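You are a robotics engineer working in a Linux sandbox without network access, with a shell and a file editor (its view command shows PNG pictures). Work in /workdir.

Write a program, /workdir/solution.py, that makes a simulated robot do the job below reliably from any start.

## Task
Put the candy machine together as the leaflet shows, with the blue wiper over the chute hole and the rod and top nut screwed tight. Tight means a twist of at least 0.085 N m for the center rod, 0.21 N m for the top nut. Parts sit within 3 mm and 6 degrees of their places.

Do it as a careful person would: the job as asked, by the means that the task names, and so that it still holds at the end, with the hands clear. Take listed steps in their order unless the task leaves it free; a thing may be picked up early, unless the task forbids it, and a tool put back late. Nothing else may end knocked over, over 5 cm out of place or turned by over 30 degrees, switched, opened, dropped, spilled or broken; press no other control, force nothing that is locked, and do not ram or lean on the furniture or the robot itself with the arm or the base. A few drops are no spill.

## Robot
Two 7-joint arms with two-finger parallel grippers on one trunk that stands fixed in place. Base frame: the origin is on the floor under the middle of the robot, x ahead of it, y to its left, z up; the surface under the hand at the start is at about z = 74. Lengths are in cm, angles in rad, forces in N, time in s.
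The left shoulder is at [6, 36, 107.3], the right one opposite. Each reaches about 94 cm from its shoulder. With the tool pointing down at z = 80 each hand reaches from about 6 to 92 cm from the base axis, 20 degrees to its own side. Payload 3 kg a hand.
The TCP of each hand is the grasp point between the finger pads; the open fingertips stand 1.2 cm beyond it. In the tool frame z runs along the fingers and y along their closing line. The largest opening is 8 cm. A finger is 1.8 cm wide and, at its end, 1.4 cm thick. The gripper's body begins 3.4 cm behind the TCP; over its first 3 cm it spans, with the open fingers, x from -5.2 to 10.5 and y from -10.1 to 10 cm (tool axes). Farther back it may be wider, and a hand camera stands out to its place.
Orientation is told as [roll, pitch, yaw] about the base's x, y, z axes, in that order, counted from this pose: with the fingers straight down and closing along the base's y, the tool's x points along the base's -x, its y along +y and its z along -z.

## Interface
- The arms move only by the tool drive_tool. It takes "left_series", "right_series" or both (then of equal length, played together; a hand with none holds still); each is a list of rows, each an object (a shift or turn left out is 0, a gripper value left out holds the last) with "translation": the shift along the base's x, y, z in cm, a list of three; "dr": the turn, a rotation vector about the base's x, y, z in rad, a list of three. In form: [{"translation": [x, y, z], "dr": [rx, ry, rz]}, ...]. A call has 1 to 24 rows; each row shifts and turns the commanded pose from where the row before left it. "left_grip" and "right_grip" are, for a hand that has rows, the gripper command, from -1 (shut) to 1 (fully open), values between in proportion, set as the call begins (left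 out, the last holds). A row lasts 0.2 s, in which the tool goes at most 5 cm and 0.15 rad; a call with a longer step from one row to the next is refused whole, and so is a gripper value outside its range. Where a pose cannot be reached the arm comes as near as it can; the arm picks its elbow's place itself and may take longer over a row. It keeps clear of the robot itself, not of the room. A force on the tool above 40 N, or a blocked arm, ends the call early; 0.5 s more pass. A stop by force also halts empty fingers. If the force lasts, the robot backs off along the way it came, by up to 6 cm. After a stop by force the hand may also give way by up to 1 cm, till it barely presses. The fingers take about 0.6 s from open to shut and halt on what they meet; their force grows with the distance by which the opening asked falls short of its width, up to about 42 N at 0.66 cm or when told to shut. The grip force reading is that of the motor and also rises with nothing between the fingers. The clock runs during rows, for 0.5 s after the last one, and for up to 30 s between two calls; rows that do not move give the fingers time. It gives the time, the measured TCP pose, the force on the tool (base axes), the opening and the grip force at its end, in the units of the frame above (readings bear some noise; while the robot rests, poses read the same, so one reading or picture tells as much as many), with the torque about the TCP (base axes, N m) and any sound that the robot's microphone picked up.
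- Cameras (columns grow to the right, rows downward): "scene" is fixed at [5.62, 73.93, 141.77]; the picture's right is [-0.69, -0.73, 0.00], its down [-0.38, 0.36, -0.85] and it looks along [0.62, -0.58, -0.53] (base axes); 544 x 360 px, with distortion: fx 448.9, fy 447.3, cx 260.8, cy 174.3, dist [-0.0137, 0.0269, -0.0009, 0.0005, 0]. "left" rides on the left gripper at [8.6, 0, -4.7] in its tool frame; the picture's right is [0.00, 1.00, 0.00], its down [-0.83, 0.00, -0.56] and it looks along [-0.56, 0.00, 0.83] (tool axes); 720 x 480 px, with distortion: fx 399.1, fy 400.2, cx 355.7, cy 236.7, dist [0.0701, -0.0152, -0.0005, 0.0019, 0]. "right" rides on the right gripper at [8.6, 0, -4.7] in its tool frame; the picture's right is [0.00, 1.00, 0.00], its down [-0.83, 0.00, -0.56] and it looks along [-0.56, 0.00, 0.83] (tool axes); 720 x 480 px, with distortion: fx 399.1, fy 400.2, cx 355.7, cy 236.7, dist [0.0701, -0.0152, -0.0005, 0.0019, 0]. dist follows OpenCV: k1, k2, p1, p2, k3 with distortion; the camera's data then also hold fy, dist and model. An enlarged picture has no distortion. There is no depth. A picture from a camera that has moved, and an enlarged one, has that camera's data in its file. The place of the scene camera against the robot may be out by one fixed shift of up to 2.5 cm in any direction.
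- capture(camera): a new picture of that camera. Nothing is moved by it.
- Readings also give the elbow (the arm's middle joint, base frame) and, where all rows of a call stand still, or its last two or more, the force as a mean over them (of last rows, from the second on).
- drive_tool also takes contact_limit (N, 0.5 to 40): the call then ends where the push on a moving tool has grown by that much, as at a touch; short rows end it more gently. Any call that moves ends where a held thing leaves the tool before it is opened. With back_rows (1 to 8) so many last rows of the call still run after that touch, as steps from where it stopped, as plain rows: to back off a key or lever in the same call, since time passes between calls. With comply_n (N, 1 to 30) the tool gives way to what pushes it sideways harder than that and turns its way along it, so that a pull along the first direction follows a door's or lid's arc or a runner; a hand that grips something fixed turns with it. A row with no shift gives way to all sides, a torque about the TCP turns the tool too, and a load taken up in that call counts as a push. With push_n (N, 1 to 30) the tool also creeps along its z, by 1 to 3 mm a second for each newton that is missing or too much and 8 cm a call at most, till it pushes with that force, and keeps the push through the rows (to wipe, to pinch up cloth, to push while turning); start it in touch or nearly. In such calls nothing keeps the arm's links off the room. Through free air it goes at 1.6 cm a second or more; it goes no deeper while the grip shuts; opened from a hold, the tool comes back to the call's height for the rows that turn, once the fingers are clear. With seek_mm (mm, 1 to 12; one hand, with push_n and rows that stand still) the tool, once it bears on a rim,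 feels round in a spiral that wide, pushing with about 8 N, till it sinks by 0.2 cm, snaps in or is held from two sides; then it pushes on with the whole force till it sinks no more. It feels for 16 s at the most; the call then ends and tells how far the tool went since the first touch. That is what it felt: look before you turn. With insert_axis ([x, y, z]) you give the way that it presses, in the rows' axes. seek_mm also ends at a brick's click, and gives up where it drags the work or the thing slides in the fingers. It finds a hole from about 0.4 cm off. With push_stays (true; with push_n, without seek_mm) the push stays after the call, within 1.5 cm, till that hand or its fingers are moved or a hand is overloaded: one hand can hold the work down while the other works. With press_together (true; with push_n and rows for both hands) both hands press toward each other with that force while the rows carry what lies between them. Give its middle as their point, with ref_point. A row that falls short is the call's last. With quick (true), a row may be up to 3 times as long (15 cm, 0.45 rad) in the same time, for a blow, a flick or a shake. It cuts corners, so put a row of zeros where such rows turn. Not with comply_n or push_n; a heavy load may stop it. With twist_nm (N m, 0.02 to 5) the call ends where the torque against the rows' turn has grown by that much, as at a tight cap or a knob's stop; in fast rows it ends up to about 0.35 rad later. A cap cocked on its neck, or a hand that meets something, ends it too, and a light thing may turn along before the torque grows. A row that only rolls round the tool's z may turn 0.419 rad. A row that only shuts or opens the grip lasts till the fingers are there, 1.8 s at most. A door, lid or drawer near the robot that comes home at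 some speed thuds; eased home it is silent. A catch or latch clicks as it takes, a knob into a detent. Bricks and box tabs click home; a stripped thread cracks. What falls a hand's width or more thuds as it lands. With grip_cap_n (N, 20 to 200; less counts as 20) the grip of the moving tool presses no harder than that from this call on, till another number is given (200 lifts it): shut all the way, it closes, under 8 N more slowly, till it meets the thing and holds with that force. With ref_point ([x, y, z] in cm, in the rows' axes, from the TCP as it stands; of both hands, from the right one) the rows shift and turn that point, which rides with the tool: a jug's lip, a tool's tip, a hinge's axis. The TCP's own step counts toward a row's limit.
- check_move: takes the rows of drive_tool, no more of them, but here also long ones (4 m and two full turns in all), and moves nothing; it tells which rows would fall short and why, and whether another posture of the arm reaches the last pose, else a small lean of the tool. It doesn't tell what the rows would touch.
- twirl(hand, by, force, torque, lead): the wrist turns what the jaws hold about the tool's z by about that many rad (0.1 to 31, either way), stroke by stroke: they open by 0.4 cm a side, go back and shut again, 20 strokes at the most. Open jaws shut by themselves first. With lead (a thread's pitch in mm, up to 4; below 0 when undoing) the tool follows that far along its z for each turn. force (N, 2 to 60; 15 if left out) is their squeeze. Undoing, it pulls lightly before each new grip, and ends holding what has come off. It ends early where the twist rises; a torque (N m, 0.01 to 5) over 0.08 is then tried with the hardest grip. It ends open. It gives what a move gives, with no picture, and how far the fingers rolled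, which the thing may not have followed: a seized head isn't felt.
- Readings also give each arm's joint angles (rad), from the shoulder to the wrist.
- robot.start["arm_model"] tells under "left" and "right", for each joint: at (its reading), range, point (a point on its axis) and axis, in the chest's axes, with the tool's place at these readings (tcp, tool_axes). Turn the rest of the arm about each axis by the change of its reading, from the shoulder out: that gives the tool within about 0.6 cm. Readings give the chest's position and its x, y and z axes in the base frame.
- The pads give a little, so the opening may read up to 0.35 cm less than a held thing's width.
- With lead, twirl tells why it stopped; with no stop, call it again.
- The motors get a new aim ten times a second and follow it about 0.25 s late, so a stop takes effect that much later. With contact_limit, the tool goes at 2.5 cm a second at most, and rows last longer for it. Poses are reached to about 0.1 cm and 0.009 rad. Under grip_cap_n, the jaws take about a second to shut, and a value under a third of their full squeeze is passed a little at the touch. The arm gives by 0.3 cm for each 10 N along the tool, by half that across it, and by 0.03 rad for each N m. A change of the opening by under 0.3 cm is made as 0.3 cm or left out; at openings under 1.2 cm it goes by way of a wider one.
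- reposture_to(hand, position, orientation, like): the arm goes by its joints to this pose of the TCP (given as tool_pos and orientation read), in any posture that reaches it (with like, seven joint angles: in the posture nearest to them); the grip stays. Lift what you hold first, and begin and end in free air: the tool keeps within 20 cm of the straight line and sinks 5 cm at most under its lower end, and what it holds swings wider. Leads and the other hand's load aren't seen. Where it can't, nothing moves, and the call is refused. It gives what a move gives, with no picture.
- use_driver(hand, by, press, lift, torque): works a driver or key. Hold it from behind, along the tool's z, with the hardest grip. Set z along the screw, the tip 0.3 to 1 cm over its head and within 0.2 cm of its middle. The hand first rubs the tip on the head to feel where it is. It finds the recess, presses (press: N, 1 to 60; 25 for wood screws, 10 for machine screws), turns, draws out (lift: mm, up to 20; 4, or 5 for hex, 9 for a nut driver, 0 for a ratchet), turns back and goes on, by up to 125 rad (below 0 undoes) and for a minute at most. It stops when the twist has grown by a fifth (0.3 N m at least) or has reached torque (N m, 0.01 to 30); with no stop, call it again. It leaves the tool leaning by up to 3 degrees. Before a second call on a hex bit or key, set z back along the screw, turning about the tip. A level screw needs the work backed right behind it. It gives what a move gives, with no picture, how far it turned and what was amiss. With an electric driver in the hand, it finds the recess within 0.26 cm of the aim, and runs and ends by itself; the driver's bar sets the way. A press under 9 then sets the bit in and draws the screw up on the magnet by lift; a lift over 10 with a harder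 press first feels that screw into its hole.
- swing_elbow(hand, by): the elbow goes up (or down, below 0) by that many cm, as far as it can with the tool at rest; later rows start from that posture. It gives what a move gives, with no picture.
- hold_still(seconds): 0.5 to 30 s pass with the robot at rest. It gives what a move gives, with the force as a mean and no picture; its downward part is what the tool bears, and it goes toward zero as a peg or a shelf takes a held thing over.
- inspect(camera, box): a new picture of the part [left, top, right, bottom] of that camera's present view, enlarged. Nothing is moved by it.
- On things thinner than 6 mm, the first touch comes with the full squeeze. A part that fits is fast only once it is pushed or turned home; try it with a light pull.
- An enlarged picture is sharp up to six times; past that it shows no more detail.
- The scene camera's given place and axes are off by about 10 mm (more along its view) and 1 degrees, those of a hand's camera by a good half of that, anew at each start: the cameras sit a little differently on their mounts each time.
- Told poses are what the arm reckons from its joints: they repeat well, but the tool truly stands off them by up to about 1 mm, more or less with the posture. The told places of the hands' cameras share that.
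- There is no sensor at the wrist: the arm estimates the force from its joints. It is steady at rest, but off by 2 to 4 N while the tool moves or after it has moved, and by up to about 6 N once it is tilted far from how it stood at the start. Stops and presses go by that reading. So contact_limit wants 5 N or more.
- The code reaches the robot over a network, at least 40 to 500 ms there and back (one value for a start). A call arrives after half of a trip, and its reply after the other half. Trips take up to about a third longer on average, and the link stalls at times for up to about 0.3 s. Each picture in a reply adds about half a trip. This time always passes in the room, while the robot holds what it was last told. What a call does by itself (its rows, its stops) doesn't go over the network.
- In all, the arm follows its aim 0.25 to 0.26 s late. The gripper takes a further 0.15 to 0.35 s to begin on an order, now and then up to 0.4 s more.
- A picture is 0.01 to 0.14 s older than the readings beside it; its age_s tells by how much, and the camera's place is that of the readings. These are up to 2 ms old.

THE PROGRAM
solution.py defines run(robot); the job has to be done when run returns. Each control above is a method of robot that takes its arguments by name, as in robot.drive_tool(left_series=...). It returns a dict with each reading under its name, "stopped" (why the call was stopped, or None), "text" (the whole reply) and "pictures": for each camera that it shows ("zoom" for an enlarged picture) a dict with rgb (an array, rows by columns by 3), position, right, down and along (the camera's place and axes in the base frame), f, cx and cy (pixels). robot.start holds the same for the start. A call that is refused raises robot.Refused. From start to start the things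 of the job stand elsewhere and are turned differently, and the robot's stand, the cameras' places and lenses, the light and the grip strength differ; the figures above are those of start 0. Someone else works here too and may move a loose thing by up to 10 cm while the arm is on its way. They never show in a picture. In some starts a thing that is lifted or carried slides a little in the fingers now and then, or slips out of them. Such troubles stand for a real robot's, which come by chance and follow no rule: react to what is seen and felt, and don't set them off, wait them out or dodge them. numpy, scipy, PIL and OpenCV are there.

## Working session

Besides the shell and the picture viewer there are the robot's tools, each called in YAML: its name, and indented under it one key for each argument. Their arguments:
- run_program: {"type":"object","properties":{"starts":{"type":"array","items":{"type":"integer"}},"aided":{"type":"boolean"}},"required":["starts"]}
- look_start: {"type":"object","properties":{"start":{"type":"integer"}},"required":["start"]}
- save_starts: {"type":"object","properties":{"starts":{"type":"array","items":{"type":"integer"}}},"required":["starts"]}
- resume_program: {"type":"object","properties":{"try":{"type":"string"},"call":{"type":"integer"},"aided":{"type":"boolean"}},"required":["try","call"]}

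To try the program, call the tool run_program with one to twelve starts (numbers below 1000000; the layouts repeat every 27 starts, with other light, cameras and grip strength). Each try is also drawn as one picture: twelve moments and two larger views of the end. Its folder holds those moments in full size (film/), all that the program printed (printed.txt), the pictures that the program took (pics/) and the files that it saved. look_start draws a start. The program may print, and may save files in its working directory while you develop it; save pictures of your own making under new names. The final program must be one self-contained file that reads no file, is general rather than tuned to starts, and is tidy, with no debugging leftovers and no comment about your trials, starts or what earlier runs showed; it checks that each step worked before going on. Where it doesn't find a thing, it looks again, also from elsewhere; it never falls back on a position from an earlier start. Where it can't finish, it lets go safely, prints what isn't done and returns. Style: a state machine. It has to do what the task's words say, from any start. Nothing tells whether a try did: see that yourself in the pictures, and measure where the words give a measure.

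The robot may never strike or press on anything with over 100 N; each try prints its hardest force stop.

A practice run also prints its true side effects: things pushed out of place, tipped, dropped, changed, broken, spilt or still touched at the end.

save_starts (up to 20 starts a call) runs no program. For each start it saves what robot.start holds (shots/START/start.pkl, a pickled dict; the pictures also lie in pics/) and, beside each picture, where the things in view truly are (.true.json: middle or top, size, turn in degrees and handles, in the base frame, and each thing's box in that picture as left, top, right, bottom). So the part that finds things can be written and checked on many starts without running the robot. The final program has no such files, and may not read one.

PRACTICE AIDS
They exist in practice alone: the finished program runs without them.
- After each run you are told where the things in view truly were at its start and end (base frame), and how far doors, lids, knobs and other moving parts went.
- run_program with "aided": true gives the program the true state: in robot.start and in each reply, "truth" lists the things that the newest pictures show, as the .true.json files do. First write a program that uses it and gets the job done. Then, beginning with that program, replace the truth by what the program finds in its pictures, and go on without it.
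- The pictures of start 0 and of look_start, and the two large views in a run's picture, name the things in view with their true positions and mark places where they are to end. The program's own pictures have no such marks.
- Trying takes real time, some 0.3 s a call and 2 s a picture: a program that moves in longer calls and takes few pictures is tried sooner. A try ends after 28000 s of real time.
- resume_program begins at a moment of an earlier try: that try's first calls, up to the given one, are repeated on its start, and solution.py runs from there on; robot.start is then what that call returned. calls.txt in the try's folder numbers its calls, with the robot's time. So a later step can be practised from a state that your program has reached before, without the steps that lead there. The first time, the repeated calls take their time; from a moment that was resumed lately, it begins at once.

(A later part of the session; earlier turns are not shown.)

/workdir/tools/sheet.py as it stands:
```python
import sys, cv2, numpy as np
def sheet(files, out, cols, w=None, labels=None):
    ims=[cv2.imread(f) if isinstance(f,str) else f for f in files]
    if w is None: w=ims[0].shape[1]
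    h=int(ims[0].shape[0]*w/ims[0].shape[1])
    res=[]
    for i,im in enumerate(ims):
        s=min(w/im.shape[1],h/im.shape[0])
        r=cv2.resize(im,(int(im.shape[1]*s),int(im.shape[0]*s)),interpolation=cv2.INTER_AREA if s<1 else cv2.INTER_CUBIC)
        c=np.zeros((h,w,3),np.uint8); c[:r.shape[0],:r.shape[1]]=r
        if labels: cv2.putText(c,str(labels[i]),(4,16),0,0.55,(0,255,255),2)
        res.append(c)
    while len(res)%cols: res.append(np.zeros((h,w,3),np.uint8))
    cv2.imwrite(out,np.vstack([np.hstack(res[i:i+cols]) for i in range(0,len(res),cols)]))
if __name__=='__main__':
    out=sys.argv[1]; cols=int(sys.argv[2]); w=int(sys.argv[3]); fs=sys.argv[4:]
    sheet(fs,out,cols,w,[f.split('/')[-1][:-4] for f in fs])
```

```bash
cd /workdir; cat > tools/lib0.py <<'EOF'
import numpy as np, cv2, pickle
from scipy.spatial.transform import Rotation as Rot
R0=np.diag([-1.,1,-1])
def ori(rpy): return Rot.from_euler('xyz',rpy).as_matrix()@R0
class Bot:
    def __init__(s,robot):
        s.r=robot; s.last=robot.start; s.n=0
    def pose(s,h): return np.array(s.last[h+'_tool_pos'],float), ori(s.last[h+'_orientation'])
    def move(s,h,p=None,R=None,step=4.5,rstep=0.14,**kw):
        p0,Ra=s.pose(h)
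        if p is None: p=p0
        if R is None: R=Ra
        d=np.array(p)-p0; rv=Rot.from_matrix(R@Ra.T).as_rotvec()
        n=int(max(1,np.ceil(np.linalg.norm(d)/step),np.ceil(np.linalg.norm(rv)/rstep)))
        rows=[{'translation':(d/n).tolist(),'dr':(rv/n).tolist()}]*n
        while rows:
            s.last=s.r.drive_tool(**{h+'_series':rows[:24]},**kw); rows=rows[24:]
            if s.last['stopped']: print('stopped',s.last['stopped']); break
        return s.last
    def grip(s,h,g,**kw):
        s.last=s.r.drive_tool(**{h+'_series':[{}],h+'_grip':g},**kw); return s.last
    def snap(s,h,name,box=None):
        r=s.r.capture(camera=h) if box is None else s.r.inspect(camera=h,box=box)
        p=list(r['pictures'].values())[0]
        cv2.imwrite(name+'.png',p['rgb'][:,:,::-1]); pickle.dump(p,open(name+'.pkl','wb'))
        return p
EOF
cat tools/lib0.py > solution.py; cat >> solution.py <<'EOF'
def run(robot):
    b=Bot(robot)
    b.move('right',[55,-35,108])
    r=b.move('left',[62,8,108],ori([0,-0.5,0]))
    print(r['text']); print(r.keys(), r['pictures'].keys())
    b.snap('left','lf0')
    for i,box in enumerate([[140,40,380,200],[340,40,580,200],[140,160,380,320],[340,160,580,320],[140,260,380,420],[340,260,580,420]]):
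        p=b.snap('left',f'lf{i+1}',box)
    print({k:(v.shape if k=='rgb' else v) for k,v in p.items()})
    print(b.r.capture(camera='scene')['text'])
EOF
```

```text
(no output)
```

run_program:
  starts: [0]

```text
start 0: the program ran to its end; ended at 5 s after 10 calls; force stops 0; side effects: none; picture: runs/003_start0/film.png
truly, at the start (base frame, cm): drive gear middle [59.2, -18.5, 76.3], turned -175.0 degrees; portion wheel middle [67.2, -5.4, 76.1], turned 81.0 degrees; wiper middle [67.3, -31.2, 75.8], turned -75.0 degrees; globe middle [73.5, 50.7, 80.5], turned 146.0 degrees; globe lid middle [73.6, 23.8, 75.7], turned 106.0 degrees; catch dish middle [60.3, 25.9, 75.9], turned -144.0 degrees; center rod middle [74.1, -28.4, 80.3], turned 2.0 degrees; top nut middle [80.1, 0.3, 75.1], turned 89.0 degrees; wheel board middle [68.6, -17.6, 75.1], turned -88.0 degrees; candy machine base middle [70.8, 10.2, 80.5], turned -90.0 degrees; candy machine handle middle [74.0, 3.4, 78.1], turned to -720.0 degrees (shut -720.0, open 720.0); globe board middle [67.5, 38.5, 74.4], turned -92.0 degrees
truly, at the end (base frame, cm): drive gear middle [59.2, -18.5, 76.3], turned -175.0 degrees; portion wheel middle [67.2, -5.4, 76.1], turned 81.0 degrees; wiper middle [67.3, -31.2, 75.8], turned -75.0 degrees; globe middle [73.5, 50.7, 80.5], turned 146.0 degrees; globe lid middle [73.6, 23.8, 75.7], turned 106.0 degrees; catch dish middle [60.3, 25.9, 75.9], turned -144.0 degrees; center rod middle [74.1, -28.4, 80.3], turned 2.0 degrees; top nut middle [80.1, 0.3, 75.1], turned 89.0 degrees; candy machine base middle [70.8, 10.2, 80.5], turned -90.0 degrees; candy machine handle middle [74.0, 3.4, 78.1], turned to -720.0 degrees (shut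 -720.0, open 720.0); wheel board middle [68.6, -17.6, 75.1], turned -88.0 degrees; candy machine leaflet middle [93.8, 14.1, 87.3], turned -91.0 degrees
truly, parts that move: candy machine handle turns from -720 (shut) to 720 (open) degrees: -720 at the start, -720 to -720 on the way, -720 at the end
t: 2.9
left_tool_pos: [61.97, 7.95, 108.0]
left_orientation: [-0.002, -0.498, 0.003]
left_force: [-0.9, -1.3, 1.2]
left_wrist_torque: [-0.03, -0.25, 0.15]
left_width: 8.01
left_grip_force: 0.1
left_joint angles: [0.316, 0.054, 0.173, 2.124, -0.454, 0.564, 0.829]
left_elbow: [14.9, 31.59, 138.4]
right_tool_pos: [55.0, -35.04, 107.94]
right_orientation: [0.0, 0.0, -0.001]
right_force: [-0.1, 0.9, 0.1]
right_wrist_torque: [-0.02, 0.11, -0.04]
right_width: 8.01
right_grip_force: 0.0
right_joint angles: [0.033, -0.178, -0.014, 2.25, -0.003, 1.07, 0.023]
right_elbow: [8.5, -36.0, 139.91]
left joints allow a turn about the tool's z of: [4.363, -1.222]
chest position: [0.02, -0.02, 107.3]
chest axes: [[1.0, -0.0001, -0.0001], [0.0001, 1.0, 0.0001], [0.0001, -0.0001, 1.0]]
dict_keys(['stopped', 'text', 't', 'left_tool_pos', 'left_orientation', 'left_force', 'left_wrist_torque', 'left_width', 'left_grip_force', 'left_joint angles', 'left_elbow', 'right_tool_pos', 'right_orientation', 'right_force', 'right_wrist_torque', 'right_width', 'right_grip_force', 'right_joint angles', 'right_elbow', "left joints allow a turn about the tool's z of", 'chest position', 'chest axes', 'pictures']) dict_keys([])
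{'position': array([ 52.18,   7.94, 108.  ]), 'right': array([-0.0025,  1.    , -0.0011]), 'down': array([0.4558, 0.0022, 0.8901]), 'along': array([ 0.8901,  0.0017, -0.4558]), 'f': 1220.8, 'cx': 48.6, 'cy': -69.8, 'age_s': 0.024, 'rgb': (482, 720, 3)}
taken
```

```bash
cd /workdir; ls -R runs/003_start0; cat runs/003_start0/calls.txt
```

```text
runs/003_start0:
calls.txt
film
film.png
lf0.pkl
lf0.png
lf1.pkl
lf1.png
lf2.pkl
lf2.png
lf3.pkl
lf3.png
lf4.pkl
lf4.png
lf5.pkl
lf5.png
lf6.pkl
lf6.png
pics
printed.txt
solution.py

runs/003_start0/film:
00_0s.png
01_0s.png
02_0s.png
03_5s.png
04_5s.png
05_5s.png
06_5s.png
07_5s.png
08_5s.png
09_5s.png
10_5s.png
11_5s.png

runs/003_start0/pics:
000_left.json
000_left.png
000_right.json
000_right.png
000_scene.json
000_scene.png
003_left.json
003_left.png
004_zoom.json
004_zoom.png
005_zoom.json
005_zoom.png
006_zoom.json
006_zoom.png
007_zoom.json
007_zoom.png
008_zoom.json
008_zoom.png
009_zoom.json
009_zoom.png
010_scene.json
010_scene.png
1 1.2 s drive_tool
2 2.9 s drive_tool
3 3.1 s capture
4 3.4 s inspect
5 3.7 s inspect
6 4.0 s inspect
7 4.3 s inspect
8 4.6 s inspect
9 4.9 s inspect
10 5.2 s capture
```

View /workdir/runs/003_start0/film.png

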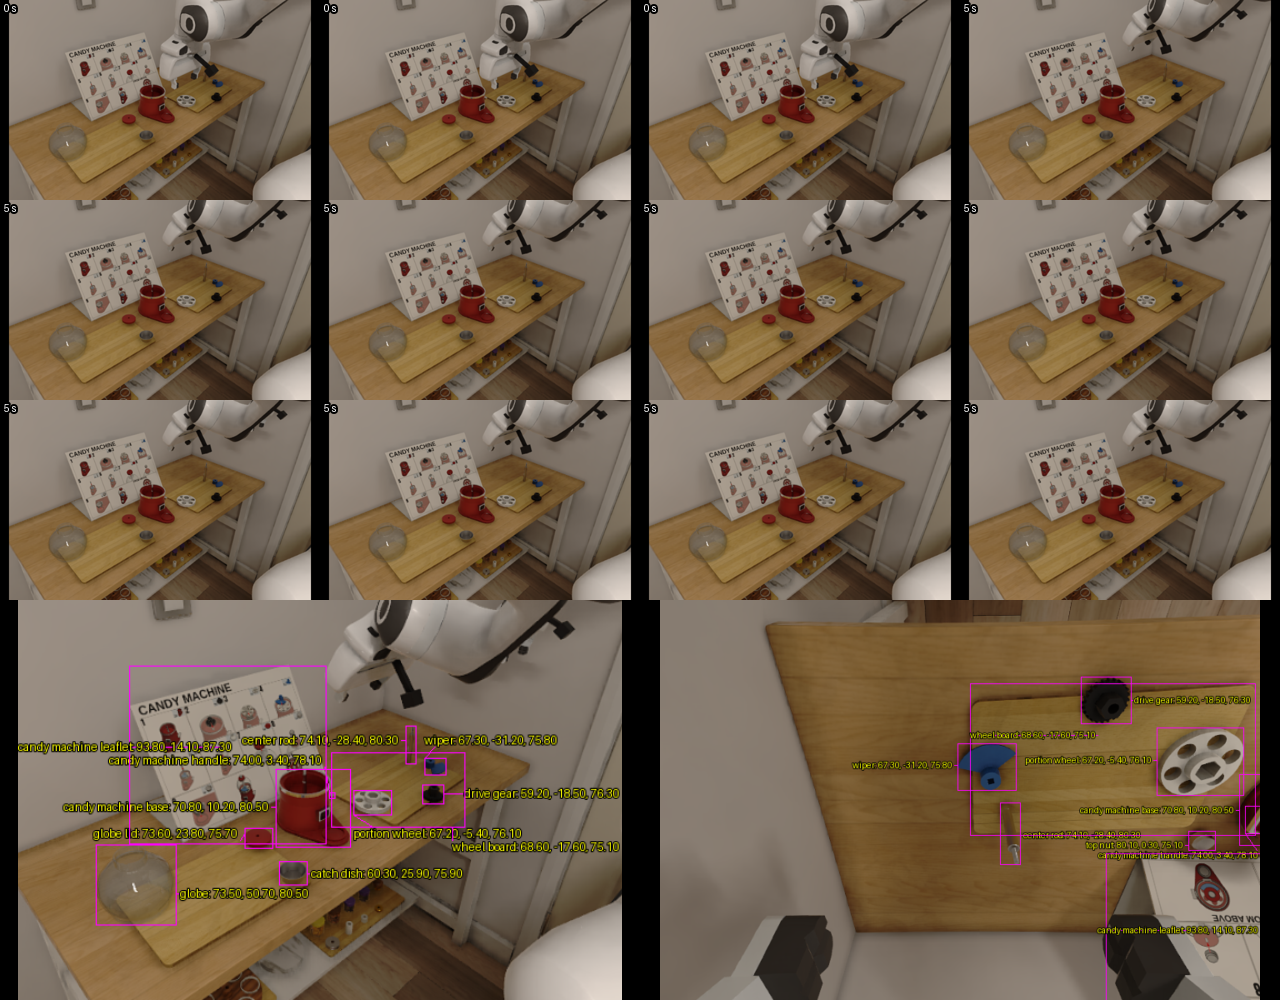

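```bash
cd /workdir/runs/003_start0; python3 -c "
import cv2
cv2.imwrite('/tmp/a.png',cv2.resize(cv2.imread('lf0.png')[::-1,::-1],None,fx=1.5,fy=1.5,interpolation=cv2.INTER_CUBIC))"
```

```text
(no output)
```

View /tmp/a.png

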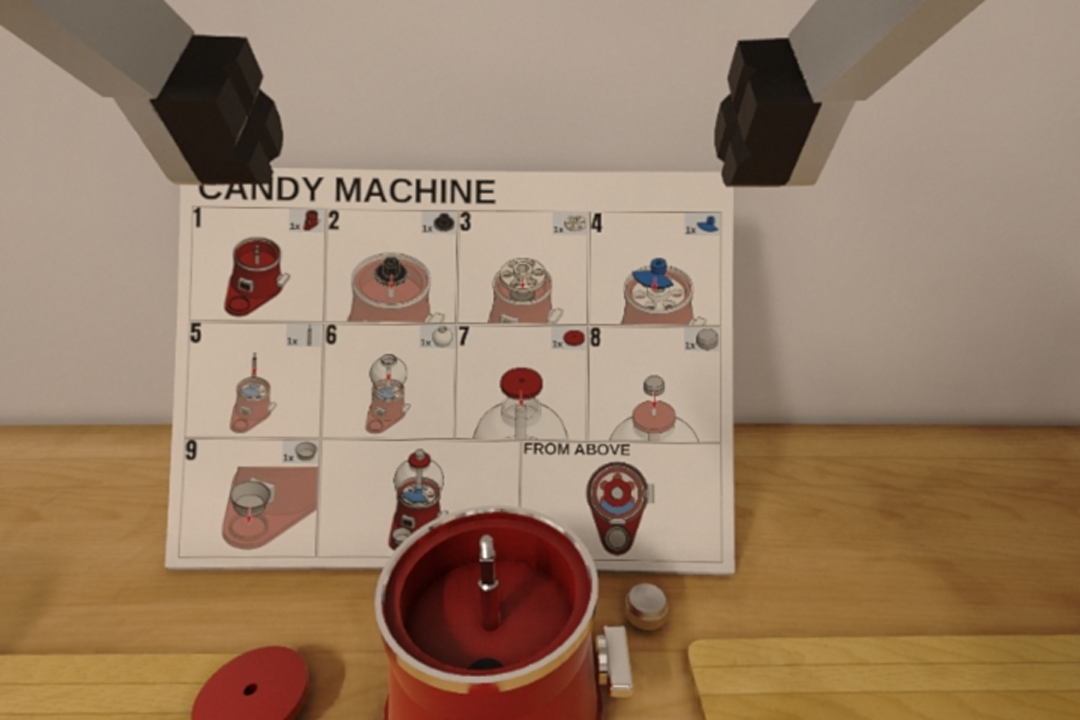

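```bash
cd /workdir; cat >> tools/lib0.py <<'EOF'
CAMP=np.array([8.6,0,-4.7])
def proj(p,X):
    d=np.atleast_2d(X)-p['position']
    x=d@p['right']/(d@p['along']); y=d@p['down']/(d@p['along'])
    if 'dist' in p:
        k1,k2,p1,p2,k3=p['dist']; r2=x*x+y*y; k=1+k1*r2+k2*r2*r2+k3*r2**3
        x,y=x*k+2*p1*x*y+p2*(r2+2*x*x), y*k+p1*(r2+2*y*y)+2*p2*x*y
    return np.stack([p['f']*x+p['cx'],p.get('fy',p['f'])*y+p['cy']],-1)
def view(b,h,X,dist,rpy,name,size,up=0.0):
    """camera at dist from X, X in the middle of the picture, enlarged to about size cm"""
    R=ori(rpy); al=R@np.array([-0.5627,0,0.8266]); dn=R@np.array([-0.8266,0,-0.5627])
    cam=np.array(X)-dist*al+up*dn
    b.move(h,cam-R@CAMP,R)
    p=b.snap(h,name+'_f')
    u,v=proj(p,np.array(X))[0]; w=size/dist*400/2
    return b.snap(h,name,[int(u-1.5*w),int(v-w),int(u+1.5*w),int(v+w)])
EOF
cat tools/lib0.py > solution.py; cat >> solution.py <<'EOF'
def run(robot):
    b=Bot(robot)
    b.move('right',[55,-35,108])
    r=b.move('left',[62,8,108],ori([0,-0.5,0]))
    xs=[(190,325),(325,458),(458,590),(590,722)]; ys=[(208,323),(323,440),(440,560)]
    k=0
    for y0,y1 in ys:
        for x0,x1 in xs:
            cx=720-(x0+x1)/3; cy=480-(y0+y1)/3
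            if k==9: cx=720-420/1.5
            if k==10: cx=720-620/1.5
            if k<11: b.snap('left',f'lf{k:02d}',[int(cx-60),int(cy-40),int(cx+60),int(cy+40)])
            k+=1
    C=[74,10.2,84]
    view(b,'left',C,22,[0,0,0],'base_a',13)
    view(b,'left',C,24,[0,0.55,0],'base_b',13)
    view(b,'left',[64,10.2,76],26,[0,0,0],'base_c',13)
    b.move('left',[60,25,100],ori([0,0,0]))
    view(b,'left',[60.3,25.9,75.9],20,[0,0,0],'dish_a',7)
    view(b,'left',[60.3,25.9,75.9],20,[0,-0.55,0],'dish_b',7)
    view(b,'left',[73.6,23.8,75.7],22,[0,0,0],'lid_a',7)
    view(b,'left',[73.6,23.8,75.7],25,[0,-0.55,0],'lid_b',7)
    b.move('left',[60,45,105],ori([0,0,0]))
    view(b,'left',[73.5,50.7,80.5],28,[0,0,0],'globe_a',16)
    view(b,'left',[73.5,50.7,80.5],28,[0,-0.65,0],'globe_b',16)
    b.move('left',[60,45,105],ori([0,0,0]))
    view(b,'left',[73.5,50.7,80.5],28,[0,0.55,0],'globe_c',16)
    for n,X,sz in [('gear',[59.2,-18.5,76.3],6),('wheel',[67.2,-5.4,76.1],10),('wiper',[67.3,-31.2,75.8],8),('nut',[80.1,0.3,75.1],5),('rod',[74.1,-28.4,80.3],12)]:
        view(b,'right',X,24,[0,0,0],n+'_a',sz)
        view(b,'right',X,26,[0,-0.55,0],n+'_b',sz)
        b.move('right',[60,X[1],105],ori([0,0,0]))
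        view(b,'right',X,26,[0,0.5,0],n+'_c',sz)
        b.move('right',[60,X[1],105],ori([0,0,0]))
EOF
```

```text
(no output)
```

run_program:
  starts: [0]

```text
start 0: the program ran to its end; ended at 108 s after 101 calls; force stops 0; side effects: none; picture: runs/004_start0/film.png
truly, at the start (base frame, cm): drive gear middle [59.2, -18.5, 76.3], turned -175.0 degrees; portion wheel middle [67.2, -5.4, 76.1], turned 81.0 degrees; wiper middle [67.3, -31.2, 75.8], turned -75.0 degrees; globe middle [73.5, 50.7, 80.5], turned 146.0 degrees; globe lid middle [73.6, 23.8, 75.7], turned 106.0 degrees; catch dish middle [60.3, 25.9, 75.9], turned -144.0 degrees; center rod middle [74.1, -28.4, 80.3], turned 2.0 degrees; top nut middle [80.1, 0.3, 75.1], turned 89.0 degrees; wheel board middle [68.6, -17.6, 75.1], turned -88.0 degrees; candy machine base middle [70.8, 10.2, 80.5], turned -90.0 degrees; candy machine handle middle [74.0, 3.4, 78.1], turned to -720.0 degrees (shut -720.0, open 720.0); globe board middle [67.5, 38.5, 74.4], turned -92.0 degrees
truly, at the end (base frame, cm): drive gear middle [59.2, -18.5, 76.3], turned -175.0 degrees; portion wheel middle [67.2, -5.4, 76.1], turned 81.0 degrees; wiper middle [67.3, -31.2, 75.8], turned -75.0 degrees; globe middle [73.5, 50.7, 80.5], turned 146.0 degrees; globe lid middle [73.6, 23.8, 75.7], turned 106.0 degrees; catch dish middle [60.3, 25.9, 75.9], turned -144.0 degrees; center rod middle [74.1, -28.4, 80.3], turned 2.0 degrees; top nut middle [80.1, 0.3, 75.1], turned 89.0 degrees; globe board middle [67.5, 38.5, 74.4], turned -92.0 degrees; wheel board middle [68.6, -17.6, 75.1], turned -88.0 degrees; candy machine handle middle [74.0, 3.4, 78.1], turned to -720.0 degrees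 (shut -720.0, open 720.0); candy machine leaflet middle [93.8, 14.1, 87.3], turned -91.0 degrees
truly, parts that move: candy machine handle turns from -720 (shut) to 720 (open) degrees: -720 at the start, -720 to -720 on the way, -720 at the end
```

```bash
cd /workdir/runs/004_start0; python3 - <<'EOF'
import sys; sys.path.insert(0,'/workdir/tools')
from sheet import sheet
import cv2
sheet([cv2.imread(f'lf{k:02d}.png')[::-1,::-1].copy() for k in range(11)],'/tmp/a.png',3,560)
fs=[f'{n}_{v}.png' for n in ['gear','wheel','wiper','nut'] for v in 'abc']
sheet([cv2.imread(f)[::-1,::-1].copy() for f in fs],'/tmp/b.png',3,560,fs)
fs=[f'{n}_{v}.png' for n in ['base','globe','rod'] for v in 'abc']+['dish_a.png','dish_b.png','lid_b.png']
sheet([cv2.imread(f)[::-1,::-1].copy() for f in fs],'/tmp/c.png',3,560,fs)
EOF
```

```text
(no output)
```

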